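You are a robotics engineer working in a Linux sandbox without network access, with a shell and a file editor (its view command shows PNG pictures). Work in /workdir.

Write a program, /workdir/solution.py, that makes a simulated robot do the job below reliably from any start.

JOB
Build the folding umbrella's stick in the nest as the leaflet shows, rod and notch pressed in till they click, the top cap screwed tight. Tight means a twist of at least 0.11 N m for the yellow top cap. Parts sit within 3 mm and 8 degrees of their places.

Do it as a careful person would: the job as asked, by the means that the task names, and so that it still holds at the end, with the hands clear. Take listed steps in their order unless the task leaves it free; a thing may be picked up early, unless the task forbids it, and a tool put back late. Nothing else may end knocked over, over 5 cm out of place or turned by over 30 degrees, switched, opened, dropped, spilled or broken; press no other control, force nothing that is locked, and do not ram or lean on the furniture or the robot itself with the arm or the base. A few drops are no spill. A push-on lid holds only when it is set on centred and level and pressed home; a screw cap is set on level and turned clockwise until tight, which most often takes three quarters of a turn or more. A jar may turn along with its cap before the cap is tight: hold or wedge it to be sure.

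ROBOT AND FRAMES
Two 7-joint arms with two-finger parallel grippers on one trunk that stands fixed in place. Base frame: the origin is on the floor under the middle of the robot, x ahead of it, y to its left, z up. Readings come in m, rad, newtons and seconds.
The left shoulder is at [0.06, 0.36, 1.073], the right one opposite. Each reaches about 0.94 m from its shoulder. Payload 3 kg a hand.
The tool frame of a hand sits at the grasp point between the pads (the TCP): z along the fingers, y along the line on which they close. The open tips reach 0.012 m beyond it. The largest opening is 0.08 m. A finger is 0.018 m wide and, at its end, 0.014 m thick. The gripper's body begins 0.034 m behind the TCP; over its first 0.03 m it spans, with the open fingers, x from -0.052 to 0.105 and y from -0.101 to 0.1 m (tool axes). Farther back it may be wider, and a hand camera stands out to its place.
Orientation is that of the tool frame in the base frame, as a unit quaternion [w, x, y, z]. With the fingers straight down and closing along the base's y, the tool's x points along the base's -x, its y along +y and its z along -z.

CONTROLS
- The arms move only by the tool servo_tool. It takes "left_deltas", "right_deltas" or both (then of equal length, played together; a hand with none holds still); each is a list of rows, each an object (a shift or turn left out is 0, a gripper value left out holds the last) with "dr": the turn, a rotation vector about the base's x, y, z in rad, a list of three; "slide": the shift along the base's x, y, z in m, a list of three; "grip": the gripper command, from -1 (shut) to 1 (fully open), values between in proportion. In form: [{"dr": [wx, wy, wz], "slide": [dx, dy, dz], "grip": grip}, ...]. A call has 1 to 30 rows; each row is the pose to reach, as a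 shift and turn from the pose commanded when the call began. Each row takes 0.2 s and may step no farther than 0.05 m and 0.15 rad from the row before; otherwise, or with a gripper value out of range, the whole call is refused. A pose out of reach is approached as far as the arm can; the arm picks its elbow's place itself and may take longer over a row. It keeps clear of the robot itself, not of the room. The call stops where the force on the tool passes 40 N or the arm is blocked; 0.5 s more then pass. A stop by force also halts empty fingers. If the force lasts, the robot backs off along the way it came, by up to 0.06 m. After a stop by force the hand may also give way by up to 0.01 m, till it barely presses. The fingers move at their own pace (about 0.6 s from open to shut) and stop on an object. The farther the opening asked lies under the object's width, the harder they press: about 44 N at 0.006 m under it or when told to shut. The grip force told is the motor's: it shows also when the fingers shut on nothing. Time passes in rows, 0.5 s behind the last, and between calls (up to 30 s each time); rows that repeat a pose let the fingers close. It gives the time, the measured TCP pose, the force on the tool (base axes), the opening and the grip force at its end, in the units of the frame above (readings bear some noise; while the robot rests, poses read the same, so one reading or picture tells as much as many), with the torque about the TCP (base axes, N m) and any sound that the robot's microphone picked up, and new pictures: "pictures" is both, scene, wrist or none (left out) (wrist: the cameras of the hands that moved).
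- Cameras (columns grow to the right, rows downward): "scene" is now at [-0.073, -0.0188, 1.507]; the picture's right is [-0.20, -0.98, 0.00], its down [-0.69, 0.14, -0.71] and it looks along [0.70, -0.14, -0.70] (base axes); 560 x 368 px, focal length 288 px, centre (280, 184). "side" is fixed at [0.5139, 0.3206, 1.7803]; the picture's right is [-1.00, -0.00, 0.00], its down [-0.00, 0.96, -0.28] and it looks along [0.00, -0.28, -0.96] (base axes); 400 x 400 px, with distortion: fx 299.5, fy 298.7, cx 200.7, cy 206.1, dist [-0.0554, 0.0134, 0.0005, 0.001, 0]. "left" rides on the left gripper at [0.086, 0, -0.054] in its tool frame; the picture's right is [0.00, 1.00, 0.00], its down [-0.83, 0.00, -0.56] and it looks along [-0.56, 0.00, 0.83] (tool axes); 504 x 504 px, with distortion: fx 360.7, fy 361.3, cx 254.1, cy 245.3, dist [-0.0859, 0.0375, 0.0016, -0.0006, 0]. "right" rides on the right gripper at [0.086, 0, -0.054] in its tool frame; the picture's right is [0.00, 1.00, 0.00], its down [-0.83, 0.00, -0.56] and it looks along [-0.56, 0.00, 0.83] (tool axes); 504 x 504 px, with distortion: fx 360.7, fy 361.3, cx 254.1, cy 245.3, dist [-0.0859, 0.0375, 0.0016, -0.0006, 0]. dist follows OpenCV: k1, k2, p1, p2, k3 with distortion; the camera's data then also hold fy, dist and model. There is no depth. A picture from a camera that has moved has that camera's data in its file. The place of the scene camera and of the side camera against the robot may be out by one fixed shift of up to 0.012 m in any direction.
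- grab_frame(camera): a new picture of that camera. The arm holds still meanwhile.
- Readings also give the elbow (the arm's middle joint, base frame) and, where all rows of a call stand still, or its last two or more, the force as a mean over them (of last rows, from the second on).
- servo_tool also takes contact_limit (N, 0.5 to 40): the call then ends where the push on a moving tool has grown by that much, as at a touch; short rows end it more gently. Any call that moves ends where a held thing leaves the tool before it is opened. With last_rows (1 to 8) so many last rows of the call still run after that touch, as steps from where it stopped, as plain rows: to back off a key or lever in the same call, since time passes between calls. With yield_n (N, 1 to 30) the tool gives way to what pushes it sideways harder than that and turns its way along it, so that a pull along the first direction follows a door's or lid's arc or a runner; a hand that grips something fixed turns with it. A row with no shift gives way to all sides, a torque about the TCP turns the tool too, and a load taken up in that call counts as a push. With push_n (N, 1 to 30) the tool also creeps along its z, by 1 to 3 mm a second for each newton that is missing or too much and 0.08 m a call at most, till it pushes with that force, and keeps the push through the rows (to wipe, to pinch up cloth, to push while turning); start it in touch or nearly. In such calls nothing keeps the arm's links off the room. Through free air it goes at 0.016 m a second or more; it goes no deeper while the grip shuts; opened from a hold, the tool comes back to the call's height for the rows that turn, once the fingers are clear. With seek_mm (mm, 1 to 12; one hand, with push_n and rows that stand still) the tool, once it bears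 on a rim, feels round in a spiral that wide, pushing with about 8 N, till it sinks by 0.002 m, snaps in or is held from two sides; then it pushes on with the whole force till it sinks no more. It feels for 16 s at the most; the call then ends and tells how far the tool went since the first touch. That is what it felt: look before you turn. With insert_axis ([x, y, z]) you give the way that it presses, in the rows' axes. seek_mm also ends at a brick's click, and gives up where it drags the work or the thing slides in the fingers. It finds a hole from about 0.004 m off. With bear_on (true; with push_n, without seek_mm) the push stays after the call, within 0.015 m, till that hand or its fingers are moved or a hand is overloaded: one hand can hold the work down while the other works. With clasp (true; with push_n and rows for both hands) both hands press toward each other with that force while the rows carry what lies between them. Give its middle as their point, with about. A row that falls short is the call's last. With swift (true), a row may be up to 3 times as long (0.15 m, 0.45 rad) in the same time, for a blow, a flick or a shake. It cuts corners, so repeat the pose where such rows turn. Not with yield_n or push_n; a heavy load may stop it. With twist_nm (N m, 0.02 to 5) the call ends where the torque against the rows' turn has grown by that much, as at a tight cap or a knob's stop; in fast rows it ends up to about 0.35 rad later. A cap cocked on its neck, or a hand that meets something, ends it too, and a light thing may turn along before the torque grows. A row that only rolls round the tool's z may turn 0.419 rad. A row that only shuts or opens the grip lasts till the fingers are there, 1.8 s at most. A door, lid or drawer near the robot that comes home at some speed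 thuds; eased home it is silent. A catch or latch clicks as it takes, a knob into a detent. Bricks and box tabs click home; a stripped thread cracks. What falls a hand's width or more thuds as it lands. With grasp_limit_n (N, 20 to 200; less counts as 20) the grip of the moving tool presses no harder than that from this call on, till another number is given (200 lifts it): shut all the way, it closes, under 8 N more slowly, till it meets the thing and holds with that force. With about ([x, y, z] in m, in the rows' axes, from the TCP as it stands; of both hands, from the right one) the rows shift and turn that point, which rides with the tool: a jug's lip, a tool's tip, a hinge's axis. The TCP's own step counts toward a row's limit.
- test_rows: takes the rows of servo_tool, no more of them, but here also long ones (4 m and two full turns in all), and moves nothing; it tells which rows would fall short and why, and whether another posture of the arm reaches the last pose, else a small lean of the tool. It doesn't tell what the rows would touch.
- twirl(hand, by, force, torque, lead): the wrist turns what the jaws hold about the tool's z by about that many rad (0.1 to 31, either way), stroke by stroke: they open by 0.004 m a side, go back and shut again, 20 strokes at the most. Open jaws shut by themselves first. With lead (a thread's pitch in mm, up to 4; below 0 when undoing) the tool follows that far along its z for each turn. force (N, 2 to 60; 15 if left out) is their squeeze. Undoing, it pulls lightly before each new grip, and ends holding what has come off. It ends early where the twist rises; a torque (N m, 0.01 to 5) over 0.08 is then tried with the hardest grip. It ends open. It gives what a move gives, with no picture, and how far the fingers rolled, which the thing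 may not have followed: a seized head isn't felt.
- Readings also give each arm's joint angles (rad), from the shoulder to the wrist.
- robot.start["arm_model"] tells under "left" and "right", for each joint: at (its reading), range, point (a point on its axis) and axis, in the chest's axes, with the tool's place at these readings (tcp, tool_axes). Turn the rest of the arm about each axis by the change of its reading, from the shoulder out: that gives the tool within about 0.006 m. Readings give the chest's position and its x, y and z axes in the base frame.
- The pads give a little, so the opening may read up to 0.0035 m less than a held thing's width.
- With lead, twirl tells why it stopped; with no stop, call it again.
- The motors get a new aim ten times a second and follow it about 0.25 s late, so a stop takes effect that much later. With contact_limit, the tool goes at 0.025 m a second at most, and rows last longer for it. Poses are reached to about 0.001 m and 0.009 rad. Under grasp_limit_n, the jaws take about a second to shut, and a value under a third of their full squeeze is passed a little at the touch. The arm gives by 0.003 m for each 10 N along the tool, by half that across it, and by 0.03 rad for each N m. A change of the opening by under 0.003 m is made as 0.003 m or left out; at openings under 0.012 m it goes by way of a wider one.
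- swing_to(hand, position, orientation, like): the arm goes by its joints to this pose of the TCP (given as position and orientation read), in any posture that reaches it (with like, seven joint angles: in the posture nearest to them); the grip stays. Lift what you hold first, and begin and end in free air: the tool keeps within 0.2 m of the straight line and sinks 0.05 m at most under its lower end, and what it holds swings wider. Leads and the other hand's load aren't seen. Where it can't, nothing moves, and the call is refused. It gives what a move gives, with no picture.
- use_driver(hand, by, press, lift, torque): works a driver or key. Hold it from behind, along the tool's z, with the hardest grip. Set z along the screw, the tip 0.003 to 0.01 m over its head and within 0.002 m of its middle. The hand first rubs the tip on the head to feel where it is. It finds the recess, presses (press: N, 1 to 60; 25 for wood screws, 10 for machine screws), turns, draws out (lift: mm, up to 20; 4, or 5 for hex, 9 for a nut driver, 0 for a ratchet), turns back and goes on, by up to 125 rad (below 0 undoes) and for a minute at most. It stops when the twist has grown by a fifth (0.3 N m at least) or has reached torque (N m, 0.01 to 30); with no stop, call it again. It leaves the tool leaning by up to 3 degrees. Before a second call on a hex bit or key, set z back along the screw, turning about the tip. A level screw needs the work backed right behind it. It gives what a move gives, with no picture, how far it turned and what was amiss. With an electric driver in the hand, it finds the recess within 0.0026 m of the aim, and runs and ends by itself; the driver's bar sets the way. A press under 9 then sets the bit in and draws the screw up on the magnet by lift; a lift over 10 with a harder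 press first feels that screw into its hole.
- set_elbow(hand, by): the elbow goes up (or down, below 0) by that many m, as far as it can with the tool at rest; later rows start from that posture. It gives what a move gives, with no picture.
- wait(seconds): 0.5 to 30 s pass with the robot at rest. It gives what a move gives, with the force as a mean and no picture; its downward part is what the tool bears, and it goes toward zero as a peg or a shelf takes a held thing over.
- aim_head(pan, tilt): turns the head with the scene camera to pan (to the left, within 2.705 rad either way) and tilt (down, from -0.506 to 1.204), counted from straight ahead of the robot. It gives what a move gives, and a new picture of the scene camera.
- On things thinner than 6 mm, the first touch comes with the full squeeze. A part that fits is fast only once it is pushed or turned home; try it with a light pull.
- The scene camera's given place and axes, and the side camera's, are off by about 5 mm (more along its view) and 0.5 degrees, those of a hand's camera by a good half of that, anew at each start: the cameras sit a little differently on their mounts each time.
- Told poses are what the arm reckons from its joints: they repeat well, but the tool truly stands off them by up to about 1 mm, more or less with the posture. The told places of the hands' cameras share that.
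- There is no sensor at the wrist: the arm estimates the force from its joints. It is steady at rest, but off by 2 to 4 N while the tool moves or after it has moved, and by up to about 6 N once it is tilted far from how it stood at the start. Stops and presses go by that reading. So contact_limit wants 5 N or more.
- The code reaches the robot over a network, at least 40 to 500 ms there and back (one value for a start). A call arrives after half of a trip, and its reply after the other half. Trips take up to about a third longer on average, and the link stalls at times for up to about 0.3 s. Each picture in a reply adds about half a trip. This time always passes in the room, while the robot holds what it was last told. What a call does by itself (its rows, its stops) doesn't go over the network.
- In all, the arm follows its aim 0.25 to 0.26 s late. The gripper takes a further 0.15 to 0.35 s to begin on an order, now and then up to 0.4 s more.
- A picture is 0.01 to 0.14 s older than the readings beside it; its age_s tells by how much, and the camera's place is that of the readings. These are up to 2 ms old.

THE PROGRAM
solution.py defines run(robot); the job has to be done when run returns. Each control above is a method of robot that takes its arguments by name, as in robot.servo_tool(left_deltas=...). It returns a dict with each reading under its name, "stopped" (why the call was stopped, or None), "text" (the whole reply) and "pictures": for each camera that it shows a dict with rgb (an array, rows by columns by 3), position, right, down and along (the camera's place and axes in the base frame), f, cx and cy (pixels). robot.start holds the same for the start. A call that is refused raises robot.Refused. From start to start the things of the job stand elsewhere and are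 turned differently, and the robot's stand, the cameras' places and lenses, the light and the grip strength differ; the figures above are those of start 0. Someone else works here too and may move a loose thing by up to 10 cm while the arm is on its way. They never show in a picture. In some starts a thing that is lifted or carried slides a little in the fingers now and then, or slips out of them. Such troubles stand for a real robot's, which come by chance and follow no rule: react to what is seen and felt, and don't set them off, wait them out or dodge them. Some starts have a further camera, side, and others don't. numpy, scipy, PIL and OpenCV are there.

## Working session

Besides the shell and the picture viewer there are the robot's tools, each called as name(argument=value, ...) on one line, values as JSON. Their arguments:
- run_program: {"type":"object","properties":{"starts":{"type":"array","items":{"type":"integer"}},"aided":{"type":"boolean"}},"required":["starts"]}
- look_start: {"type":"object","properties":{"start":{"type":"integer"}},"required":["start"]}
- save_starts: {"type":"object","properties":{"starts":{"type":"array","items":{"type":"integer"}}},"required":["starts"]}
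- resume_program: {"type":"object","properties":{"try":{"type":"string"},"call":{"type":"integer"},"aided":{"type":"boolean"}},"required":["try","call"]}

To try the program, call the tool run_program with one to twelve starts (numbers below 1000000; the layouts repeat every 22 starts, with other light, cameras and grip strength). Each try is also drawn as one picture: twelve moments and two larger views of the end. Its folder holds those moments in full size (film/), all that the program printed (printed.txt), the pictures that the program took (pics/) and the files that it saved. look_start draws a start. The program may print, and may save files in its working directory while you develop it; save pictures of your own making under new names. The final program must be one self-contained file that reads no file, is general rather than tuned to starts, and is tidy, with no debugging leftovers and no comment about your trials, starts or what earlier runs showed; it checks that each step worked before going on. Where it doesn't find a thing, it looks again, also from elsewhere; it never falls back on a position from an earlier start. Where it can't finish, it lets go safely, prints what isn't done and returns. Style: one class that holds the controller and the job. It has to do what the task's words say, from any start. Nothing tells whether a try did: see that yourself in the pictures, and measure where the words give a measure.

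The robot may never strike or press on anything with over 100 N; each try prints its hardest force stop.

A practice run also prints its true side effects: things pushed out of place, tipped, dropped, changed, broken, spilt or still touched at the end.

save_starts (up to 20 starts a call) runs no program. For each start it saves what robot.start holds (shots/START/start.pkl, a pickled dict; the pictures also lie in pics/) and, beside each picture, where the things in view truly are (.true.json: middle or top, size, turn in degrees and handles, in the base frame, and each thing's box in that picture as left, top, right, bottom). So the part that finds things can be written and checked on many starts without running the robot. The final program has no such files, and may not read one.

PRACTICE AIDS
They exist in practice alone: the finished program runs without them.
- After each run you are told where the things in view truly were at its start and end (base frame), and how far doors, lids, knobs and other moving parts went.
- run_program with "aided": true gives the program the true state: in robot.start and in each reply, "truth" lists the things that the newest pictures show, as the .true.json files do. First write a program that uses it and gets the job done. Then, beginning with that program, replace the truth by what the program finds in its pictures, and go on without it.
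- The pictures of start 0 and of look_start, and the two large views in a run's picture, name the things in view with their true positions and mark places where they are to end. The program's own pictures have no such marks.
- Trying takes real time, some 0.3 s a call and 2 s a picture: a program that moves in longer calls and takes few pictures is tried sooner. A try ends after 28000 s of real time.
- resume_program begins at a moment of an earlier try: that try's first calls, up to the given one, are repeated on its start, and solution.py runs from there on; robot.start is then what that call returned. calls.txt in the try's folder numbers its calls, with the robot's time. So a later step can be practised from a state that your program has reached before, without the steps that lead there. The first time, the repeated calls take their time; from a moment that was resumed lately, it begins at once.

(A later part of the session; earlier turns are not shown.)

run_program(starts=[45,46,47,48,49,50,51,52,53,54,55])

```text
start 45: the program ran to its end; ended at 921 s after 395 calls; force stops 0; side effects: none; picture: runs/055_start45/film.png
truly, at the start (base frame, m): yellow handle middle [0.748, -0.179, 0.743], turned -107.0 degrees; silver tube middle [0.78, 0.03, 0.784], turned -90.0 degrees; black tube middle [0.78, -0.03, 0.787], turned -90.0 degrees; blue runner middle [0.848, -0.112, 0.733], turned -89.0 degrees; white rosette middle [0.702, -0.03, 0.744], turned -90.0 degrees; thin inner rod middle [0.78, 0.09, 0.792], turned -90.0 degrees; grey notch middle [0.64, 0.113, 0.735], turned 45.0 degrees; yellow top cap middle [0.853, -0.019, 0.728], turned 153.0 degrees; handle nest middle [0.77, 0.23, 0.736], turned -90.0 degrees; stick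 leaflet middle [0.745, 0.527, 0.853], turned -89.0 degrees; stick parts board middle [0.74, 0.0, 0.737], turned -90.0 degrees; stretcher middle [0.878, 0.389, 0.721], turned to 0.0 degrees (shut 0.0, open 165.0); stretcher middle [0.896, 0.385, 0.721], turned to 0.0 degrees (shut 0.0, open 165.0); stretcher middle [0.912, 0.381, 0.721], turned to 0.0 degrees (shut 0.0, open 165.0); single notch middle [0.955, 0.22, 0.726], turned -90.0 degrees; stretcher middle [0.93, 0.389, 0.721], turned to 0.0 degrees (shut 0.0, open 165.0)
truly, at the end (base frame, m): yellow handle middle [0.769, 0.23, 0.761], turned -68.0 degrees; silver tube middle [0.77, 0.23, 0.836], turned -6.0 degrees; black tube middle [0.77, 0.23, 0.846], turned -16.0 degrees; blue runner middle [0.77, 0.23, 0.816], turned -52.0 degrees; white rosette middle [0.77, 0.231, 0.911], turned -47.0 degrees; thin inner rod middle [0.769, 0.23, 0.822], turned -44.0 degrees; grey notch middle [0.77, 0.23, 0.906], turned 86.0 degrees; yellow top cap middle [0.77, 0.23, 0.922], turned -21.0 degrees; stick leaflet middle [0.745, 0.527, 0.853], turned -89.0 degrees
truly, parts that move: stretcher turns from 0 (shut) to 165 (open) degrees: 0 at the start, 0 to 0 on the way, 0 at the end; stretcher turns from 0 (shut) to 165 (open) degrees: 0 at the start, 0 to 0 on the way, 0 at the end; stretcher turns from 0 (shut) to 165 (open) degrees: 0 at the start, 0 to 0 on the way, 0 at the end; stretcher turns from 0 (shut) to 165 (open) degrees: 0 at the start, 0 to 0 on the way, 0 at the end; handle of the blue end nippers turns from 0 (shut) to 15 (open) degrees: 15 at the start, 15 to 15 on the way, 15 at the end; spare end of the long tie wire turns from -130 (shut) to 130 (open) degrees: 0 at the start, 0 to 0 on the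 way, 0 at the end; spare end of the long tie wire turns from -130 (shut) to 130 (open) degrees: 0 at the start, 0 to 0 on the way, 0 at the end; long tie wire turns from -130 (shut) to 130 (open) degrees: 0 at the start, 0 to 0 on the way, 0 at the end
The stick is built and its cap is tight.

start 46: the program ran to its end; ended at 1119 s after 477 calls; force stops 0; side effects: none; picture: runs/055_start46/film.png
truly, at the start (base frame, m): yellow handle middle [0.759, -0.063, 0.736], turned -88.0 degrees; silver tube middle [0.68, -0.12, 0.784], turned -90.0 degrees; black tube middle [0.68, -0.18, 0.787], turned -90.0 degrees; blue runner middle [0.573, -0.008, 0.738], turned 60.0 degrees; white rosette middle [0.602, -0.18, 0.744], turned -90.0 degrees; thin inner rod middle [0.68, -0.06, 0.792], turned -90.0 degrees; grey notch middle [0.748, -0.189, 0.735], turned 30.0 degrees; yellow top cap middle [0.54, -0.137, 0.728], turned -70.0 degrees; stick leaflet middle [0.635, 0.371, 0.853], turned -90.0 degrees; handle nest middle [0.67, 0.08, 0.736], turned -90.0 degrees; stick parts board middle [0.64, -0.15, 0.737], turned -90.0 degrees; stretcher middle [0.778, 0.239, 0.721], turned to 0.0 degrees (shut 0.0, open 165.0); stretcher middle [0.796, 0.235, 0.721], turned to 0.0 degrees (shut 0.0, open 165.0); stretcher middle [0.812, 0.231, 0.721], turned to 0.0 degrees (shut 0.0, open 165.0); stretcher middle [0.83, 0.239, 0.721], turned to 0.0 degrees (shut 0.0, open 165.0); stretcher middle [0.846, 0.235, 0.721], turned to 0.0 degrees (shut 0.0, open 165.0)
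truly, at the end (base frame, m): yellow handle middle [0.67, 0.08, 0.761], turned -30.0 degrees; silver tube middle [0.67, 0.08, 0.836], turned -75.0 degrees; black tube middle [0.671, 0.08, 0.846], turned -75.0 degrees; blue runner middle [0.671, 0.08, 0.816], turned 159.0 degrees; white rosette middle [0.671, 0.08, 0.911], turned 157.0 degrees; grey notch middle [0.671, 0.08, 0.906], turned 89.0 degrees; yellow top cap middle [0.671, 0.08, 0.921], turned -173.0 degrees; stick leaflet middle [0.635, 0.371, 0.853], turned -90.0 degrees
truly, parts that move: stretcher turns from 0 (shut) to 165 (open) degrees: 0 at the start, 0 to 0 on the way, 0 at the end; stretcher turns from 0 (shut) to 165 (open) degrees: 0 at the start, 0 to 0 on the way, 0 at the end; stretcher turns from 0 (shut) to 165 (open) degrees: 0 at the start, 0 to 0 on the way, 0 at the end; stretcher turns from 0 (shut) to 165 (open) degrees: 0 at the start, 0 to 0 on the way, 0 at the end; stretcher turns from 0 (shut) to 165 (open) degrees: 0 at the start, 0 to 0 on the way, 0 at the end; handle of the blue end nippers turns from 0 (shut) to 15 (open) degrees: 15 at the start, 15 to 15 on the way, 15 at the end; desk fan vanes turns from 0 (shut) to 180 (open) degrees: 0 at the start, 0 to 0 on the way, 0 at the end; spare end of the long tie wire turns from -130 (shut) to 130 (open) degrees: 0 at the start, 0 to 0 on the way, 0 at the end
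Trying again: the rosette is no longer where it was.
Trying again: the rosette is no longer where it was.
The stick is built and its cap is tight.

start 47: the program ran to its end; ended at 845 s after 377 calls; force stops 0; side effects: none; picture: runs/055_start47/film.png
truly, at the start (base frame, m): yellow handle middle [0.563, -0.039, 0.743], turned 91.0 degrees; silver tube middle [0.679, -0.177, 0.784], turned -90.0 degrees; black tube middle [0.679, -0.237, 0.787], turned -90.0 degrees; blue runner middle [0.653, -0.377, 0.738], turned -52.0 degrees; white rosette middle [0.601, -0.237, 0.744], turned -90.0 degrees; thin inner rod middle [0.679, -0.117, 0.792], turned -90.0 degrees; grey notch middle [0.638, -0.049, 0.732], turned 93.0 degrees; yellow top cap middle [0.687, -0.071, 0.734], turned -147.0 degrees; handle nest middle [0.67, 0.03, 0.736], turned -90.0 degrees; stick leaflet middle [0.634, 0.351, 0.853], turned -88.0 degrees; stick parts board middle [0.639, -0.207, 0.737], turned -90.0 degrees; stretcher middle [0.778, 0.189, 0.721], turned to 0.0 degrees (shut 0.0, open 165.0); stretcher middle [0.796, 0.185, 0.721], turned to 0.0 degrees (shut 0.0, open 165.0); stretcher middle [0.812, 0.181, 0.721], turned to 0.0 degrees (shut 0.0, open 165.0); stretcher middle [0.83, 0.189, 0.721], turned to 0.0 degrees (shut 0.0, open 165.0); stretcher middle [0.846, 0.185, 0.721], turned to 0.0 degrees (shut 0.0, open 165.0)
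truly, at the end (base frame, m): yellow handle middle [0.67, 0.03, 0.761], turned 88.0 degrees; silver tube middle [0.67, 0.029, 0.836], turned -80.0 degrees; black tube middle [0.67, 0.029, 0.846], turned -80.0 degrees; blue runner middle [0.67, 0.029, 0.816], turned -33.0 degrees; white rosette middle [0.67, 0.029, 0.911], turned -125.0 degrees; grey notch middle [0.67, 0.029, 0.906], turned -68.0 degrees; yellow top cap middle [0.67, 0.029, 0.921], turned 118.0 degrees; stick leaflet middle [0.634, 0.351, 0.853], turned -88.0 degrees
truly, parts that move: stretcher turns from 0 (shut) to 165 (open) degrees: 0 at the start, 0 to 0 on the way, 0 at the end; stretcher turns from 0 (shut) to 165 (open) degrees: 0 at the start, 0 to 0 on the way, 0 at the end; stretcher turns from 0 (shut) to 165 (open) degrees: 0 at the start, 0 to 0 on the way, 0 at the end; stretcher turns from 0 (shut) to 165 (open) degrees: 0 at the start, 0 to 0 on the way, 0 at the end; stretcher turns from 0 (shut) to 165 (open) degrees: 0 at the start, 0 to 0 on the way, 0 at the end; handle of the blue end nippers turns from 0 (shut) to 15 (open) degrees: 15 at the start, 15 to 15 on the way, 15 at the end; stretcher turns from 0 (shut) to 165 (open) degrees: 0 at the start, 0 to 0 on the way, 0 at the end; spare end of the long tie wire turns from -130 (shut) to 130 (open) degrees: 0 at the start, 0 to 0 on the way, 0 at the end
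The stick is built and its cap is tight.

start 48: the program ran to its end; ended at 952 s after 422 calls; force stops 1, the hardest at 40 N; side effects: none; picture: runs/055_start48/film.png
truly, at the start (base frame, m): yellow handle middle [0.794, -0.01, 0.743], turned -28.0 degrees; silver tube middle [0.723, -0.011, 0.784], turned -89.0 degrees; black tube middle [0.724, -0.071, 0.787], turned -89.0 degrees; blue runner middle [0.663, -0.185, 0.733], turned 91.0 degrees; white rosette middle [0.646, -0.072, 0.744], turned -89.0 degrees; thin inner rod middle [0.722, 0.049, 0.792], turned -89.0 degrees; grey notch middle [0.64, 0.118, 0.732], turned 109.0 degrees; yellow top cap middle [0.567, -0.045, 0.728], turned -26.0 degrees; stick leaflet middle [0.681, 0.5, 0.853], turned -88.0 degrees; handle nest middle [0.72, 0.18, 0.736], turned -90.0 degrees; stretcher middle [0.828, 0.339, 0.721], turned to 0.0 degrees (shut 0.0, open 165.0); stretcher middle [0.846, 0.335, 0.721], turned to 0.0 degrees (shut 0.0, open 165.0); stretcher middle [0.862, 0.331, 0.721], turned to 0.0 degrees (shut 0.0, open 165.0); stretcher middle [0.88, 0.339, 0.721], turned to 0.0 degrees (shut 0.0, open 165.0); umbrella rib middle [0.825, 0.484, 0.721], turned -90.0 degrees; stretcher middle [0.896, 0.335, 0.721], turned to 0.0 degrees (shut 0.0, open 165.0)
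truly, at the end (base frame, m): yellow handle middle [0.72, 0.18, 0.761], turned 17.0 degrees; silver tube middle [0.72, 0.179, 0.836], turned -86.0 degrees; black tube middle [0.72, 0.179, 0.846], turned -122.0 degrees; blue runner middle [0.72, 0.18, 0.816], turned -139.0 degrees; white rosette middle [0.72, 0.179, 0.911], turned -29.0 degrees; thin inner rod middle [0.72, 0.18, 0.822], turned -118.0 degrees; grey notch middle [0.72, 0.18, 0.906], turned -126.0 degrees; yellow top cap middle [0.72, 0.18, 0.921], turned 120.0 degrees; stick leaflet middle [0.681, 0.5, 0.853], turned -88.0 degrees
truly, parts that move: stretcher turns from 0 (shut) to 165 (open) degrees: 0 at the start, 0 to 0 on the way, 0 at the end; stretcher turns from 0 (shut) to 165 (open) degrees: 0 at the start, 0 to 0 on the way, 0 at the end; stretcher turns from 0 (shut) to 165 (open) degrees: 0 at the start, 0 to 0 on the way, 0 at the end; stretcher turns from 0 (shut) to 165 (open) degrees: 0 at the start, 0 to 0 on the way, 0 at the end; stretcher turns from 0 (shut) to 165 (open) degrees: 0 at the start, 0 to 0 on the way, 0 at the end; handle of the blue end nippers turns from 0 (shut) to 15 (open) degrees: 15 at the start, 15 to 15 on the way, 15 at the end; stretcher turns from 0 (shut) to 165 (open) degrees: 0 at the start, 0 to 0 on the way, 0 at the end; spare end of the long tie wire turns from -130 (shut) to 130 (open) degrees: 0 at the start, 0 to 0 on the way, 0 at the end
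Trying again: no hand can get at the handle.
The stick is built and its cap is tight.

start 49: the program ran to its end; ended at 1035 s after 436 calls; force stops 0; side effects: none; picture: runs/055_start49/film.png
truly, at the start (base frame, m): yellow handle middle [0.754, -0.023, 0.736], turned -46.0 degrees; silver tube middle [0.686, -0.146, 0.784], turned -92.0 degrees; black tube middle [0.684, -0.206, 0.787], turned -92.0 degrees; blue runner middle [0.738, -0.201, 0.738], turned 43.0 degrees; white rosette middle [0.606, -0.203, 0.744], turned -92.0 degrees; thin inner rod middle [0.688, -0.086, 0.792], turned -92.0 degrees; grey notch middle [0.536, -0.267, 0.735], turned -67.0 degrees; yellow top cap middle [0.523, -0.049, 0.728], turned 44.0 degrees; handle nest middle [0.67, 0.08, 0.736], turned -90.0 degrees; stick parts board middle [0.645, -0.174, 0.737], turned -92.0 degrees; stick leaflet middle [0.65, 0.381, 0.853], turned -91.0 degrees; handle of the blue end nippers middle [0.804, -0.193, 0.725], turned to 15.0 degrees (shut 0.0, open 15.0)
truly, at the end (base frame, m): yellow handle middle [0.67, 0.08, 0.761], turned 5.0 degrees; silver tube middle [0.67, 0.08, 0.836], turned -86.0 degrees; black tube middle [0.669, 0.08, 0.846], turned -86.0 degrees; blue runner middle [0.67, 0.08, 0.815], turned 58.0 degrees; white rosette middle [0.669, 0.08, 0.911], turned -131.0 degrees; thin inner rod middle [0.67, 0.08, 0.822], turned -96.0 degrees; grey notch middle [0.669, 0.08, 0.906], turned -14.0 degrees; yellow top cap middle [0.669, 0.08, 0.921], turned 48.0 degrees; stick leaflet middle [0.65, 0.381, 0.853], turned -91.0 degrees
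truly, parts that move: handle of the blue end nippers turns from 0 (shut) to 15 (open) degrees: 15 at the start, 15 to 15 on the way, 15 at the end; stretcher turns from 0 (shut) to 165 (open) degrees: 0 at the start, 0 to 0 on the way, 0 at the end; stretcher turns from 0 (shut) to 165 (open) degrees: 0 at the start, 0 to 0 on the way, 0 at the end; stretcher turns from 0 (shut) to 165 (open) degrees: 0 at the start, 0 to 0 on the way, 0 at the end; stretcher turns from 0 (shut) to 165 (open) degrees: 0 at the start, 0 to 0 on the way, 0 at the end; desk fan vanes turns from 0 (shut) to 180 (open) degrees: 0 at the start, 0 to 0 on the way, 0 at the end; long tie wire turns from -130 (shut) to 130 (open) degrees: 0 at the start, 0 to 0 on the way, 0 at the end; long tie wire turns from -130 (shut) to 130 (open) degrees: 0 at the start, 0 to 0 on the way, 0 at the end
Trying again: the cap is no longer where it was.
The stick is built and its cap is tight.

start 50: the program ran to its end; ended at 866 s after 369 calls; force stops 0; side effects: none; picture: runs/055_start50/film.png
truly, at the start (base frame, m): yellow handle middle [0.572, -0.307, 0.743], turned 18.0 degrees; silver tube middle [0.73, -0.17, 0.784], turned -90.0 degrees; black tube middle [0.73, -0.23, 0.787], turned -90.0 degrees; blue runner middle [0.661, -0.151, 0.75], turned 54.0 degrees; white rosette middle [0.652, -0.23, 0.744], turned -90.0 degrees; thin inner rod middle [0.73, -0.11, 0.792], turned -90.0 degrees; grey notch middle [0.651, -0.023, 0.735], turned 124.0 degrees; yellow top cap middle [0.793, -0.175, 0.728], turned 42.0 degrees; handle nest middle [0.72, 0.03, 0.736], turned -90.0 degrees; stick parts board middle [0.69, -0.2, 0.737], turned -90.0 degrees; stick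 leaflet middle [0.675, 0.367, 0.853], turned -90.0 degrees; handle of the blue end nippers middle [0.854, -0.243, 0.725], turned to 15.0 degrees (shut 0.0, open 15.0); stretcher middle [0.828, 0.189, 0.721], turned to 0.0 degrees (shut 0.0, open 165.0)
truly, at the end (base frame, m): yellow handle middle [0.72, 0.03, 0.761], turned 49.0 degrees; silver tube middle [0.72, 0.03, 0.836], turned -83.0 degrees; black tube middle [0.72, 0.03, 0.846], turned -83.0 degrees; blue runner middle [0.72, 0.03, 0.815], turned 61.0 degrees; white rosette middle [0.72, 0.03, 0.911], turned -157.0 degrees; grey notch middle [0.72, 0.03, 0.906], turned -42.0 degrees; yellow top cap middle [0.72, 0.03, 0.921], turned 94.0 degrees; stick leaflet middle [0.675, 0.367, 0.853], turned -90.0 degrees
truly, parts that move: handle of the blue end nippers turns from 0 (shut) to 15 (open) degrees: 15 at the start, 15 to 15 on the way, 15 at the end; stretcher turns from 0 (shut) to 165 (open) degrees: 0 at the start, 0 to 0 on the way, 0 at the end; stretcher turns from 0 (shut) to 165 (open) degrees: 0 at the start, 0 to 0 on the way, 0 at the end; stretcher turns from 0 (shut) to 165 (open) degrees: 0 at the start, 0 to 0 on the way, 0 at the end; stretcher turns from 0 (shut) to 165 (open) degrees: 0 at the start, 0 to 0 on the way, 0 at the end; spare end of the long tie wire turns from -130 (shut) to 130 (open) degrees: 0 at the start, 0 to 0 on the way, 0 at the end; spare end of the long tie wire turns from -130 (shut) to 130 (open) degrees: 0 at the start, 0 to 0 on the way, 0 at the end; spare end of the long tie wire turns from -130 (shut) to 130 (open) degrees: 0 at the start, 0 to 0 on the way, 0 at the end
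The stick is built and its cap is tight.

start 51: the program ran to its end; ended at 894 s after 350 calls; force stops 0; side effects: none; picture: runs/055_start51/film.png
truly, at the start (base frame, m): yellow handle middle [0.794, -0.074, 0.743], turned -58.0 degrees; silver tube middle [0.736, -0.085, 0.784], turned -91.0 degrees; black tube middle [0.734, -0.145, 0.787], turned -91.0 degrees; blue runner middle [0.742, 0.03, 0.738], turned -98.0 degrees; white rosette middle [0.656, -0.143, 0.744], turned -91.0 degrees; thin inner rod middle [0.737, -0.025, 0.792], turned -91.0 degrees; grey notch middle [0.609, -0.066, 0.736], turned 142.0 degrees; yellow top cap middle [0.716, -0.234, 0.74], turned 147.0 degrees; handle nest middle [0.72, 0.13, 0.736], turned -90.0 degrees; stick leaflet middle [0.693, 0.47, 0.853], turned -89.0 degrees; stick parts board middle [0.695, -0.114, 0.737], turned -91.0 degrees; stretcher middle [0.828, 0.289, 0.721], turned to 0.0 degrees (shut 0.0, open 165.0); stretcher middle [0.846, 0.285, 0.721], turned to 0.0 degrees (shut 0.0, open 165.0); stretcher middle [0.862, 0.281, 0.721], turned to 0.0 degrees (shut 0.0, open 165.0)
truly, at the end (base frame, m): yellow handle middle [0.72, 0.13, 0.761], turned 48.0 degrees; silver tube middle [0.72, 0.13, 0.836], turned -63.0 degrees; black tube middle [0.721, 0.13, 0.846], turned -63.0 degrees; blue runner middle [0.721, 0.13, 0.816], turned -50.0 degrees; white rosette middle [0.721, 0.131, 0.911], turned -62.0 degrees; thin inner rod middle [0.72, 0.13, 0.822], turned -76.0 degrees; grey notch middle [0.721, 0.13, 0.906], turned 141.0 degrees; yellow top cap middle [0.721, 0.13, 0.921], turned 63.0 degrees; stick leaflet middle [0.693, 0.47, 0.853], turned -89.0 degrees
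truly, parts that move: stretcher turns from 0 (shut) to 165 (open) degrees: 0 at the start, 0 to 0 on the way, 0 at the end; stretcher turns from 0 (shut) to 165 (open) degrees: 0 at the start, 0 to 0 on the way, 0 at the end; stretcher turns from 0 (shut) to 165 (open) degrees: 0 at the start, 0 to 0 on the way, 0 at the end; stretcher turns from 0 (shut) to 165 (open) degrees: 0 at the start, 0 to 0 on the way, 0 at the end; handle of the blue end nippers turns from 0 (shut) to 15 (open) degrees: 15 at the start, 15 to 15 on the way, 15 at the end; stretcher turns from 0 (shut) to 165 (open) degrees: 0 at the start, 0 to 0 on the way, 0 at the end; stretcher turns from 0 (shut) to 165 (open) degrees: 0 at the start, 0 to 0 on the way, 0 at the end; spare end of the long tie wire turns from -130 (shut) to 130 (open) degrees: 0 at the start, 0 to 0 on the way, 0 at the end
The stick is built and its cap is tight.

start 52: the program ran to its end; ended at 863 s after 375 calls; force stops 0; side effects: none; picture: runs/055_start52/film.png
truly, at the start (base frame, m): yellow handle middle [0.691, -0.163, 0.743], turned -137.0 degrees; silver tube middle [0.751, 0.038, 0.784], turned -93.0 degrees; black tube middle [0.748, -0.022, 0.787], turned -93.0 degrees; blue runner middle [0.619, 0.055, 0.738], turned 177.0 degrees; white rosette middle [0.67, -0.018, 0.744], turned -93.0 degrees; thin inner rod middle [0.753, 0.098, 0.792], turned -93.0 degrees; grey notch middle [0.591, -0.081, 0.735], turned -84.0 degrees; yellow top cap middle [0.76, -0.168, 0.728], turned 119.0 degrees; handle nest middle [0.72, 0.23, 0.736], turned -90.0 degrees; stick parts board middle [0.709, 0.01, 0.737], turned -93.0 degrees; stick leaflet middle [0.707, 0.538, 0.853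], turned -89.0 degrees; stretcher middle [0.828, 0.389, 0.721], turned to 0.0 degrees (shut 0.0, open 165.0); stretcher middle [0.846, 0.385, 0.721], turned to 0.0 degrees (shut 0.0, open 165.0)
truly, at the end (base frame, m): yellow handle middle [0.72, 0.23, 0.761], turned -16.0 degrees; silver tube middle [0.721, 0.23, 0.836], turned -3.0 degrees; black tube middle [0.721, 0.23, 0.846], turned -39.0 degrees; blue runner middle [0.721, 0.23, 0.815], turned -147.0 degrees; white rosette middle [0.721, 0.229, 0.911], turned -48.0 degrees; thin inner rod middle [0.72, 0.23, 0.822], turned -153.0 degrees; grey notch middle [0.721, 0.229, 0.906], turned -30.0 degrees; yellow top cap middle [0.721, 0.229, 0.921], turned -146.0 degrees; stick leaflet middle [0.707, 0.538, 0.853], turned -89.0 degrees
truly, parts that move: stretcher turns from 0 (shut) to 165 (open) degrees: 0 at the start, 0 to 0 on the way, 0 at the end; stretcher turns from 0 (shut) to 165 (open) degrees: 0 at the start, 0 to 0 on the way, 0 at the end; handle of the blue end nippers turns from 0 (shut) to 15 (open) degrees: 15 at the start, 15 to 15 on the way, 15 at the end; stretcher turns from 0 (shut) to 165 (open) degrees: 0 at the start, 0 to 0 on the way, 0 at the end; stretcher turns from 0 (shut) to 165 (open) degrees: 0 at the start, 0 to 0 on the way, 0 at the end; desk fan speed dial turns from 0 (shut) to 120 (open) degrees: 0 at the start, 0 to 0 on the way, 0 at the end; spare end of the long tie wire turns from -130 (shut) to 130 (open) degrees: 0 at the start, 0 to 0 on the way, 0 at the end; spare end of the long tie wire turns from -130 (shut) to 130 (open) degrees: 0 at the start, 0 to 0 on the way, 0 at the end
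Trying again: the handle is no longer in the left hand.
The stick is built and its cap is tight.

start 53: the program ran to its end; ended at 891 s after 390 calls; force stops 0; side effects: none; picture: runs/055_start53/film.png
truly, at the start (base frame, m): yellow handle middle [0.703, 0.103, 0.744], turned 164.0 degrees; silver tube middle [0.7, -0.021, 0.784], turned -89.0 degrees; black tube middle [0.701, -0.081, 0.787], turned -89.0 degrees; blue runner middle [0.733, -0.138, 0.75], turned -63.0 degrees; white rosette middle [0.623, -0.082, 0.744], turned -89.0 degrees; thin inner rod middle [0.7, 0.039, 0.792], turned -89.0 degrees; grey notch middle [0.616, -0.222, 0.735], turned -32.0 degrees; yellow top cap middle [0.536, -0.211, 0.728], turned -41.0 degrees; handle nest middle [0.67, 0.18, 0.736], turned -90.0 degrees; stick leaflet middle [0.621, 0.469, 0.853], turned -90.0 degrees; stick parts board middle [0.661, -0.052, 0.737], turned -89.0 degrees; stretcher middle [0.778, 0.339, 0.721], turned to 0.0 degrees (shut 0.0, open 165.0); stretcher middle [0.796, 0.335, 0.721], turned to 0.0 degrees (shut 0.0, open 165.0); stretcher middle [0.812, 0.331, 0.721], turned to 0.0 degrees (shut 0.0, open 165.0); single notch middle [0.855, 0.17, 0.726], turned -90.0 degrees; single notch middle [0.855, 0.125, 0.726], turned -75.0 degrees
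truly, at the end (base frame, m): yellow handle middle [0.67, 0.18, 0.761], turned 101.0 degrees; silver tube middle [0.67, 0.18, 0.836], turned 36.0 degrees; black tube middle [0.67, 0.18, 0.846], turned 0.0 degrees; blue runner middle [0.67, 0.18, 0.815], turned 0.0 degrees; white rosette middle [0.669, 0.179, 0.911], turned -86.0 degrees; grey notch middle [0.67, 0.18, 0.906], turned -2.0 degrees; yellow top cap middle [0.67, 0.18, 0.921], turned 6.0 degrees; stick leaflet middle [0.621, 0.469, 0.853], turned -90.0 degrees
truly, parts that move: stretcher turns from 0 (shut) to 165 (open) degrees: 0 at the start, 0 to 0 on the way, 0 at the end; stretcher turns from 0 (shut) to 165 (open) degrees: 0 at the start, 0 to 0 on the way, 0 at the end; stretcher turns from 0 (shut) to 165 (open) degrees: 0 at the start, 0 to 0 on the way, 0 at the end; handle of the blue end nippers turns from 0 (shut) to 15 (open) degrees: 15 at the start, 15 to 15 on the way, 15 at the end; stretcher turns from 0 (shut) to 165 (open) degrees: 0 at the start, 0 to 0 on the way, 0 at the end; stretcher turns from 0 (shut) to 165 (open) degrees: 0 at the start, 0 to 0 on the way, 0 at the end; stretcher turns from 0 (shut) to 165 (open) degrees: 0 at the start, 0 to 0 on the way, 0 at the end; desk fan vanes turns from 0 (shut) to 180 (open) degrees: 0 at the start, 0 to 0 on the way, 0 at the end
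The stick is built and its cap is tight.

start 54: the program ran to its end; ended at 973 s after 387 calls; force stops 0; side effects: none; picture: runs/055_start54/film.png
truly, at the start (base frame, m): yellow handle middle [0.621, -0.2, 0.743], turned 104.0 degrees; silver tube middle [0.803, -0.129, 0.784], turned -86.0 degrees; black tube middle [0.807, -0.189, 0.787], turned -86.0 degrees; blue runner middle [0.791, -0.307, 0.738], turned -143.0 degrees; white rosette middle [0.729, -0.194, 0.744], turned -86.0 degrees; thin inner rod middle [0.8, -0.069, 0.792], turned -86.0 degrees; grey notch middle [0.665, -0.096, 0.735], turned 32.0 degrees; yellow top cap middle [0.692, -0.302, 0.728], turned 79.0 degrees; stick parts board middle [0.765, -0.161, 0.737], turned -86.0 degrees; handle nest middle [0.77, 0.08, 0.736], turned -90.0 degrees; handle of the blue end nippers middle [0.904, -0.193, 0.725], turned to 15.0 degrees (shut 0.0, open 15.0)
truly, at the end (base frame, m): yellow handle middle [0.77, 0.079, 0.761], turned 171.0 degrees; silver tube middle [0.769, 0.079, 0.836], turned -61.0 degrees; black tube middle [0.769, 0.079, 0.846], turned -61.0 degrees; blue runner middle [0.769, 0.079, 0.816], turned -162.0 degrees; white rosette middle [0.768, 0.079, 0.911], turned -78.0 degrees; grey notch middle [0.769, 0.079, 0.906], turned -19.0 degrees; yellow top cap middle [0.769, 0.079, 0.921], turned 14.0 degrees; stick leaflet middle [0.737, 0.404, 0.853], turned -92.0 degrees
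truly, parts that move: handle of the blue end nippers turns from 0 (shut) to 15 (open) degrees: 15 at the start, 15 to 15 on the way, 15 at the end; stretcher turns from 0 (shut) to 165 (open) degrees: 0 at the start, 0 to 0 on the way, 0 at the end; stretcher turns from 0 (shut) to 165 (open) degrees: 0 at the start, 0 to 0 on the way, 0 at the end; stretcher turns from 0 (shut) to 165 (open) degrees: 0 at the start, 0 to 0 on the way, 0 at the end; stretcher turns from 0 (shut) to 165 (open) degrees: 0 at the start, 0 to 0 on the way, 0 at the end; stretcher turns from 0 (shut) to 165 (open) degrees: 0 at the start, 0 to 0 on the way, 0 at the end; spare end of the long tie wire turns from -130 (shut) to 130 (open) degrees: 0 at the start, 0 to 0 on the way, 0 at the end; spare end of the long tie wire turns from -130 (shut) to 130 (open) degrees: 0 at the start, 0 to 0 on the way, 0 at the end
Trying again: the right arm was stopped: stopped (right hand): the held thing left the tool; the commanded pose is now the measured one.
The stick is built and its cap is tight.

start 55: the program ran to its end; ended at 844 s after 350 calls; force stops 0; side effects: none; picture: runs/055_start55/film.png
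truly, at the start (base frame, m): yellow handle middle [0.581, -0.02, 0.743], turned -129.0 degrees; silver tube middle [0.73, -0.02, 0.784], turned -90.0 degrees; black tube middle [0.73, -0.08, 0.787], turned -90.0 degrees; blue runner middle [0.778, -0.006, 0.738], turned 75.0 degrees; white rosette middle [0.652, -0.08, 0.744], turned -90.0 degrees; thin inner rod middle [0.73, 0.04, 0.792], turned -90.0 degrees; grey notch middle [0.74, 0.091, 0.735], turned 58.0 degrees; yellow top cap middle [0.731, -0.197, 0.728], turned 38.0 degrees; handle nest middle [0.72, 0.18, 0.736], turned -90.0 degrees; stick leaflet middle [0.688, 0.514, 0.853], turned -93.0 degrees; stick parts board middle [0.69, -0.05, 0.737], turned -90.0 degrees; stretcher middle [0.828, 0.339, 0.721], turned to 0.0 degrees (shut 0.0, open 165.0); handle of the blue end nippers middle [0.854, -0.093, 0.725], turned to 15.0 degrees (shut 0.0, open 15.0); blue end nippers middle [0.872, -0.1, 0.725], turned -118.0 degrees; stretcher middle [0.846, 0.335, 0.721], turned to 0.0 degrees (shut 0.0, open 165.0); stretcher middle [0.862, 0.331, 0.721], turned to 0.0 degrees (shut 0.0, open 165.0)
truly, at the end (base frame, m): yellow handle middle [0.72, 0.179, 0.761], turned -154.0 degrees; silver tube middle [0.72, 0.18, 0.836], turned -59.0 degrees; black tube middle [0.719, 0.18, 0.846], turned -57.0 degrees; blue runner middle [0.72, 0.179, 0.816], turned 111.0 degrees; white rosette middle [0.719, 0.18, 0.911], turned -71.0 degrees; thin inner rod middle [0.72, 0.179, 0.822], turned -79.0 degrees; grey notch middle [0.719, 0.18, 0.906], turned -45.0 degrees; yellow top cap middle [0.719, 0.18, 0.921], turned -46.0 degrees; stick leaflet middle [0.688, 0.514, 0.853], turned -93.0 degrees
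truly, parts that move: stretcher turns from 0 (shut) to 165 (open) degrees: 0 at the start, 0 to 0 on the way, 0 at the end; handle of the blue end nippers turns from 0 (shut) to 15 (open) degrees: 15 at the start, 15 to 15 on the way, 15 at the end; stretcher turns from 0 (shut) to 165 (open) degrees: 0 at the start, 0 to 0 on the way, 0 at the end; stretcher turns from 0 (shut) to 165 (open) degrees: 0 at the start, 0 to 0 on the way, 0 at the end; stretcher turns from 0 (shut) to 165 (open) degrees: 0 at the start, 0 to 0 on the way, 0 at the end; stretcher turns from 0 (shut) to 165 (open) degrees: 0 at the start, 0 to 0 on the way, 0 at the end; stretcher turns from 0 (shut) to 165 (open) degrees: 0 at the start, 0 to 0 on the way, 0 at the end; spare end of the long tie wire turns from -130 (shut) to 130 (open) degrees: 0 at the start, 0 to 0 on the way, 0 at the end
The stick is built and its cap is tight.
```

```bash
cd /workdir && md5sum solution.py v/final_b.py && for s in 45 48; do echo "== $s"; python - <<EOF
L=[l.split() for l in open('runs/055_start$s/calls.txt') if l[0].isdigit()]
p=0;o=[]
for l in L:
    t=float(l[1]); o.append(f"{l[0]}{l[3][:2]}{t-p:.1f}"); p=t
print(' '.join(o[-45:] if $s==45 else o[:125]))
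EOF
done; ls runs/055_start48/film
```

```text
5e8ff52a5f1025f7cfe327e706916bbc  solution.py
5e8ff52a5f1025f7cfe327e706916bbc  v/final_b.py
== 45
351tw7.0 352se3.0 353tw7.1 354se3.0 355tw7.0 356se3.0 357tw6.8 358se3.0 359tw7.2 360se3.1 361tw7.0 362se3.0 363tw7.0 364se3.0 365tw7.1 366se3.0 367tw7.6 368se3.0 369se1.9 370se0.9 371se3.0 372se1.5 373se3.0 374se1.8 375se1.0 376se2.9 377se1.4 378se1.0 379se1.4 380se1.4 381se1.4 382se1.5 383sw4.4 384sw2.1 385sw2.3 386sw2.1 387sw2.0 388se0.8 389sw1.7 390sw1.9 391sw2.0 392sw1.2 393sw1.8 394sw1.9 395sw2.5
== 48
1se1.7 2se1.0 3sw2.4 4se0.9 5sw2.2 6se0.8 7sw1.6 8se0.7 9sw1.6 10sw1.6 11se0.9 12sw2.0 13sw1.9 14se0.7 15sw3.2 16sw0.9 17se0.7 18sw1.8 19se0.7 20sw12.5 21sw1.4 22sw1.0 23se0.8 24sw1.9 25sw2.5 26sw2.5 27sw1.1 28se0.8 29sw31.3 30sw0.8 31se0.8 32sw1.8 33sw2.7 34sw2.6 35sw0.9 36se0.7 37se31.6 38sw2.9 39sw2.7 40sw0.9 41se0.7 42se1.1 43se1.9 44se1.4 45se1.7 46sw1.9 47sw1.5 48sw1.0 49se5.9 50se1.2 51se1.5 52sw2.6 53sw1.6 54sw2.3 55sw2.0 56sw1.3 57sw0.9 58se0.8 59sw3.0 60sw2.5 61se0.7 62se3.2 63sw1.1 64sw3.0 65sw3.0 66se0.7 67se1.3 68se1.9 69se1.6 70se1.8 71sw2.0 72se2.2 73se1.4 74sw3.5 75sw1.6 76sw1.5 77sw1.5 78sw1.6 79se0.7 80se1.7 81se0.9 82se1.6 83se1.2 84se1.5 85se0.8 86sw3.0 87sw1.5 88sw1.5 89sw1.8 90sw1.7 91se1.4 92sw2.3 93sw0.9 94se0.8 95se1.3 96se1.9 97se1.3 98se1.8 99sw1.8 100se2.1 101se1.0 102sw2.9 103sw2.0 104se0.7 105se1.6 106se1.0 107se1.9 108se1.2 109se1.1 110se1.2 111se1.7 112se1.6 113se0.7 114sw3.8 115sw1.8 116se1.4 117sw1.1 118sw1.4 119se0.8 120se1.0 121se2.0 122se1.3 123se1.8 124sw1.6 125se2.1
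00_0s.png
01_23s.png
02_89s.png
03_149s.png
04_191s.png
05_239s.png
06_316s.png
07_399s.png
08_496s.png
09_612s.png
10_800s.png
11_952s.png
```

View /workdir/runs/055_start48/film.png

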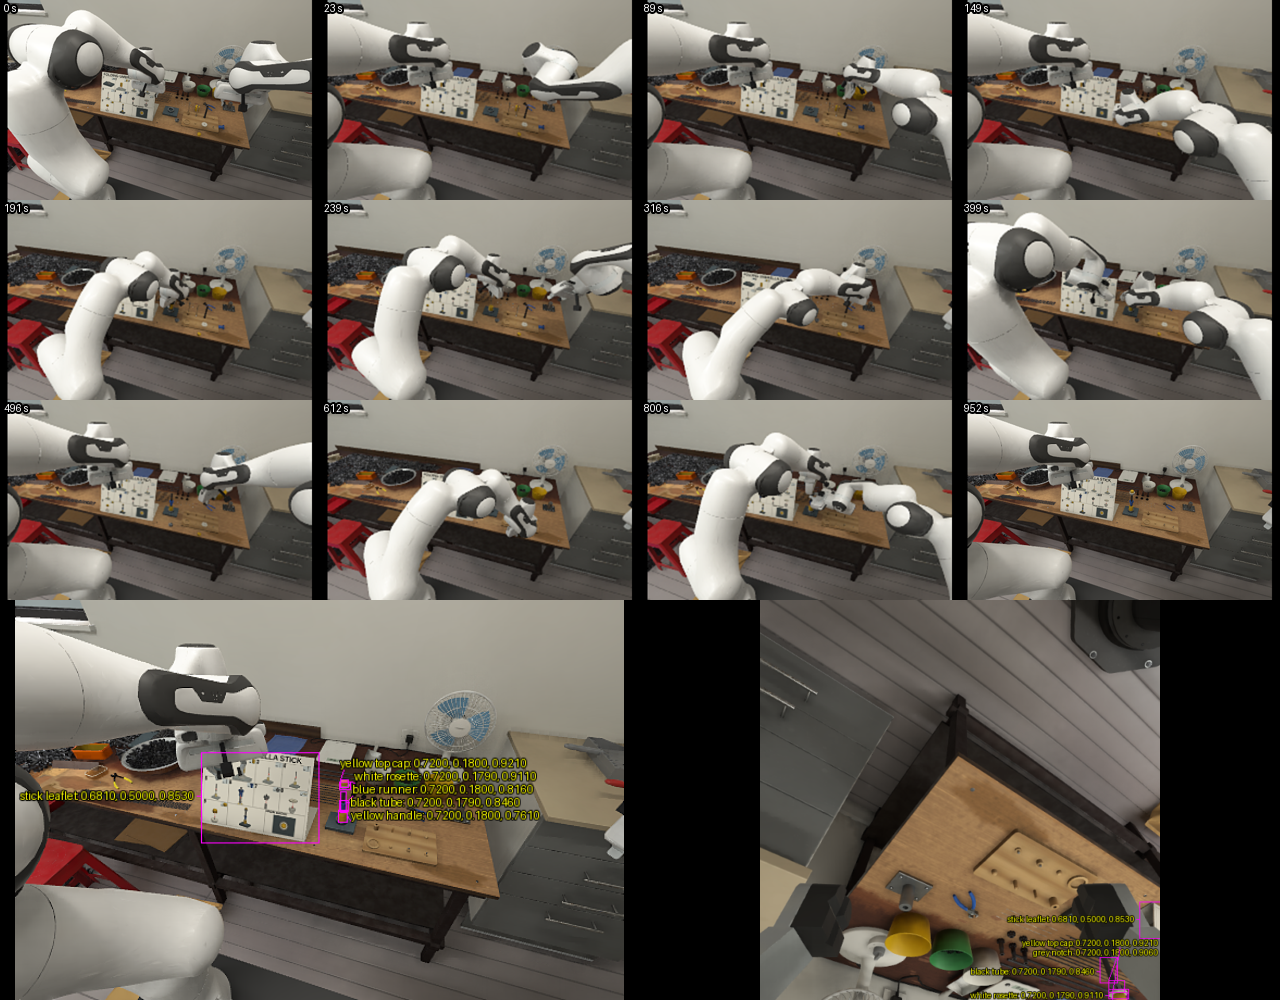

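```bash
cd /workdir && python - <<EOF
L=[l.split() for l in open('runs/055_start48/calls.txt') if l[0].isdigit()]
p=0;o=[]
for l in L:
    t=float(l[1]); o.append(f"{l[0]}{l[3][:2]}{t-p:.1f}"); p=t
print(' '.join(o[125:352])); print(' '.join(o[-35:]))
EOF
cat > tools/twist_test.py <<'EOF'
def run(robot):
    s = robot.start
    hand = max(("left", "right"), key=lambda h: s[h + "_opening"] if abs(s[h + "_position"][2] - .925) < .01 else 0)
    def yaws(r):
        return [(t["name"][-5:], t["centre"][2], t["yaw"]) for t in r.get("truth") or [] if t["name"] in ("yellow top cap", "grey notch")]
    key = hand + "_deltas"
    r = robot.servo_tool(**{key: [{"dr": [0, 0, .1 * i]} for i in range(1, 8)]}, pictures="wrist")
    r = robot.servo_tool(**{key: [{"grip": -1}] * 8}, grasp_limit_n=60, pictures="wrist")
    t0 = r[hand + "_ft_torque"][2]
    print(hand, "shut", r["stopped"], r[hand + "_opening"], t0, yaws(r))
    for i in range(8):
        r = robot.servo_tool(**{key: [{"dr": [0, 0, -.015]}] * 3}, pictures="wrist")
        print(i, r["stopped"], "T %.3f" % (r[hand + "_ft_torque"][2] - t0), yaws(r))
EOF
cp tools/twist_test.py solution.py
```

```text
126se1.8 127sw2.6 128sw1.6 129sw2.3 130sw1.0 131se1.5 132se1.7 133se1.0 134se5.0 135se1.1 136se1.6 137se0.7 138sw3.2 139sw1.9 140sw1.6 141sw1.8 142se1.4 143sw1.1 144sw1.9 145se0.8 146se1.2 147se2.0 148se1.3 149se1.8 150sw2.1 151se2.2 152se1.0 153sw2.2 154sw1.6 155sw1.5 156se0.8 157se1.6 158se0.8 159se1.6 160se0.9 161se5.1 162se1.4 163se1.5 164se0.7 165sw1.6 166sw1.7 167sw1.7 168sw1.2 169sw2.7 170se1.5 171sw1.4 172sw3.7 173se0.7 174sw4.6 175sw3.1 176se0.7 177se3.2 178sw1.0 179sw2.5 180se0.7 181se1.1 182se1.9 183se1.4 184se1.7 185sw2.0 186sw1.6 187se2.1 188se1.6 189sw3.0 190sw2.5 191se0.7 192se1.7 193se1.0 194se3.5 195se1.4 196se1.5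 197se0.7 198sw1.7 199sw1.5 200sw2.3 201sw2.2 202sw1.3 203sw3.1 204sw1.1 205se0.7 206sw1.5 207sw2.8 208sw2.7 209sw1.0 210se0.7 211sw2.6 212sw2.1 213sw0.8 214se0.8 215se6.5 216sw1.8 217sw1.5 218sw1.5 219sw1.8 220se0.8 221se1.1 222se1.9 223se1.4 224se1.7 225sw2.8 226se5.9 227se1.4 228se1.5 229sw3.2 230se0.7 231sw3.3 232sw2.9 233se0.7 234sw4.2 235sw2.5 236se0.8 237sw4.7 238sw2.1 239sw2.1 240se1.7 241sw2.6 242sw1.7 243sw2.3 244se1.5 245se1.0 246se2.0 247se1.3 248se1.8 249sw3.1 250sw2.1 251sw1.1 252se2.2 253se1.6 254sw3.5 255sw3.2 256se0.8 257se1.7 258se0.9 259se1.4 260se1.1 261se1.2 262se1.1 263se1.8 264se1.6 265se0.7 266sw3.2 267sw1.6 268sw1.6 269se1.6 270sw1.2 271sw2.9 272sw2.8 273se0.8 274se1.0 275se2.0 276se1.8 277se1.8 278sw1.2 279sw1.6 280se2.2 281se1.4 282sw2.4 283sw1.8 284se0.8 285se1.6 286se0.7 287se1.7 288se0.9 289se1.5 290se1.4 291se1.5 292se0.8 293sw2.3 294sw1.7 295sw2.4 296sw2.2 297se0.7 298sw2.9 299se0.7 300sw3.7 301sw1.7 302se1.4 303sw2.6 304sw2.3 305se0.7 306se1.0 307se4.2 308se1.1 309se0.8 310se0.9 311se1.8 312sw1.1 313sw2.4 314sw2.4 315se2.2 316se1.0 317sw2.3 318sw1.7 319se0.7 320se1.7 321se0.7 322se1.7 323se1.0 324se1.1 325se1.8 326se1.5 327se0.7 328sw5.1 329sw1.8 330se1.3 331sw1.4 332sw3.1 333se0.7 334se1.1 335se1.7 336se1.3 337se1.2 338sw2.5 339sw2.4 340se0.8 341se1.0 342se2.0 343tw6.6 344se3.0 345tw6.6 346se3.0 347tw6.6 348se2.9 349tw6.7 350se2.9 351tw6.7 352se2.9
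388se3.0 389tw7.2 390se3.0 391se1.5 392se1.8 393se2.5 394se1.4 395se2.9 396se1.5 397se0.9 398se2.9 399se1.2 400se2.9 401se1.8 402se0.8 403se3.0 404se1.1 405se1.0 406se1.3 407se1.4 408se1.1 409se1.4 410sw3.2 411sw2.1 412sw2.2 413sw2.1 414sw1.4 415sw1.0 416se0.8 417sw1.5 418sw2.3 419sw1.5 420sw2.1 421sw1.5 422sw1.6
```

resume_program(try="055_start45", call=377, aided=true)

```text
start 45: the program ran to its end; ended at 903 s after 10 calls; force stops 0; side effects: stick notch is still touched; stick cap is still touched; picture: runs/056_start45/film.png
truly, at the start (base frame, m): yellow handle middle [0.748, -0.179, 0.743], turned -107.0 degrees; silver tube middle [0.78, 0.03, 0.784], turned -90.0 degrees; black tube middle [0.78, -0.03, 0.787], turned -90.0 degrees; blue runner middle [0.848, -0.112, 0.733], turned -89.0 degrees; white rosette middle [0.702, -0.03, 0.744], turned -90.0 degrees; thin inner rod middle [0.78, 0.09, 0.792], turned -90.0 degrees; grey notch middle [0.64, 0.113, 0.735], turned 45.0 degrees; yellow top cap middle [0.853, -0.019, 0.728], turned 153.0 degrees; handle nest middle [0.77, 0.23, 0.736], turned -90.0 degrees; stick leaflet middle [0.745, 0.527, 0.853], turned -89.0 degrees; stick parts board middle [0.74, 0.0, 0.737], turned -90.0 degrees; stretcher middle [0.878, 0.389, 0.721], turned to 0.0 degrees (shut 0.0, open 165.0); stretcher middle [0.896, 0.385, 0.721], turned to 0.0 degrees (shut 0.0, open 165.0); stretcher middle [0.912, 0.381, 0.721], turned to 0.0 degrees (shut 0.0, open 165.0); single notch middle [0.955, 0.22, 0.726], turned -90.0 degrees; stretcher middle [0.93, 0.389, 0.721], turned to 0.0 degrees (shut 0.0, open 165.0)
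truly, at the end (base frame, m): yellow handle middle [0.77, 0.23, 0.761], turned -68.0 degrees; silver tube middle [0.77, 0.23, 0.836], turned -6.0 degrees; black tube middle [0.77, 0.23, 0.847], turned -17.0 degrees; blue runner middle [0.77, 0.23, 0.816], turned -53.0 degrees; white rosette middle [0.77, 0.231, 0.912], turned -49.0 degrees; thin inner rod middle [0.77, 0.23, 0.822], turned -44.0 degrees; grey notch middle [0.77, 0.23, 0.907], turned 84.0 degrees; yellow top cap middle [0.77, 0.23, 0.922], turned -28.0 degrees; handle nest middle [0.77, 0.23, 0.736], turned -90.0 degrees; single notch middle [0.955, 0.22, 0.726], turned -90.0 degrees; single notch middle [0.955, 0.175, 0.726], turned -75.0 degrees; stretcher middle [0.878, 0.389, 0.721], turned to 0.0 degrees (shut 0.0, open 165.0); single notch middle [0.955, 0.13, 0.726], turned -60.0 degrees; stretcher middle [0.896, 0.385, 0.721], turned to 0.0 degrees (shut 0.0, open 165.0); stretcher middle [0.912, 0.381, 0.721], turned to 0.0 degrees (shut 0.0, open 165.0); stick parts board middle [0.739, 0.0, 0.737], turned -90.0 degrees
truly, parts that move: stretcher turns from 0 (shut) to 165 (open) degrees: 0 at the start, 0 to 0 on the way, 0 at the end; stretcher turns from 0 (shut) to 165 (open) degrees: 0 at the start, 0 to 0 on the way, 0 at the end; stretcher turns from 0 (shut) to 165 (open) degrees: 0 at the start, 0 to 0 on the way, 0 at the end; stretcher turns from 0 (shut) to 165 (open) degrees: 0 at the start, 0 to 0 on the way, 0 at the end; handle of the blue end nippers turns from 0 (shut) to 15 (open) degrees: 15 at the start, 15 to 15 on the way, 15 at the end; stretcher turns from 0 (shut) to 165 (open) degrees: 0 at the start, 0 to 0 on the way, 0 at the end; desk fan speed dial turns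 from 0 (shut) to 120 (open) degrees: 0 at the start, 0 to 0 on the way, 0 at the end
left shut None 0.0239 0.1 [('notch', 0.907, 85.0), ('p cap', 0.922, -22.0)]
0 None T 0.190 [('notch', 0.907, 85.0), ('p cap', 0.922, -22.0)]
1 None T 0.290 [('notch', 0.907, 85.0), ('p cap', 0.922, -23.0)]
2 None T 0.270 [('notch', 0.907, 84.0), ('p cap', 0.922, -24.0)]
3 None T 0.290 [('notch', 0.907, 84.0), ('p cap', 0.922, -25.0)]
4 None T 0.200 [('notch', 0.907, 84.0), ('p cap', 0.922, -25.0)]
5 None T 0.310 [('notch', 0.907, 84.0), ('p cap', 0.922, -26.0)]
6 None T 0.240 [('notch', 0.907, 84.0), ('p cap', 0.922, -27.0)]
7 None T 0.190 [('notch', 0.907, 84.0), ('p cap', 0.922, -28.0)]
```

```bash
cd /workdir && cp v/final_b.py solution.py && md5sum solution.py
```

```text
5e8ff52a5f1025f7cfe327e706916bbc  solution.py
```

```bash
cd /workdir && cat > solution.py <<'EOF'
import numpy as np
def run(robot):
    s = robot.start
    hand = min(("left", "right"), key=lambda h: s[h + "_position"][2])
    def shift(dz, step=.02, grip=None, **k):
        n = int(np.clip(np.ceil(abs(dz) / step), 1, 29))
        rows = [{"slide": [0, 0, dz * (i + 1) / n]} for i in range(n)]
        rows = rows + [dict(rows[-1])]
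        if grip is not None: rows[0]["grip"] = grip
        return robot.servo_tool(**{hand + "_deltas": rows}, **k)
    def tell(tag, r):
        print(tag, r["stopped"] and r["stopped"][:90], r[hand + "_position"], r[hand + "_ft_force"], r[hand + "_opening"], [l[13:16] for l in r["text"].split("\n") if "so far" in l])
        return r
    tell("start", s); wide = 2 * s[hand + "_opening"] / .08 - 1
    for i in range(3): r = tell("shut", shift(0, grip=-1))
    for back in (0, 0, .0005, .0005, .0005):
        shift(0, grip=wide); r = shift(.01)
        r = tell(f"feel {back}", shift(.7305 - r[hand + "_position"][2], .002, contact_limit=6))
        if back: r = tell(" back", shift(back + (0 if r["stopped"] else r[hand + "_position"][2] - .7305)))
        tell(" shut", shift(0, grip=-1))
EOF
```

```text
(no output)
```

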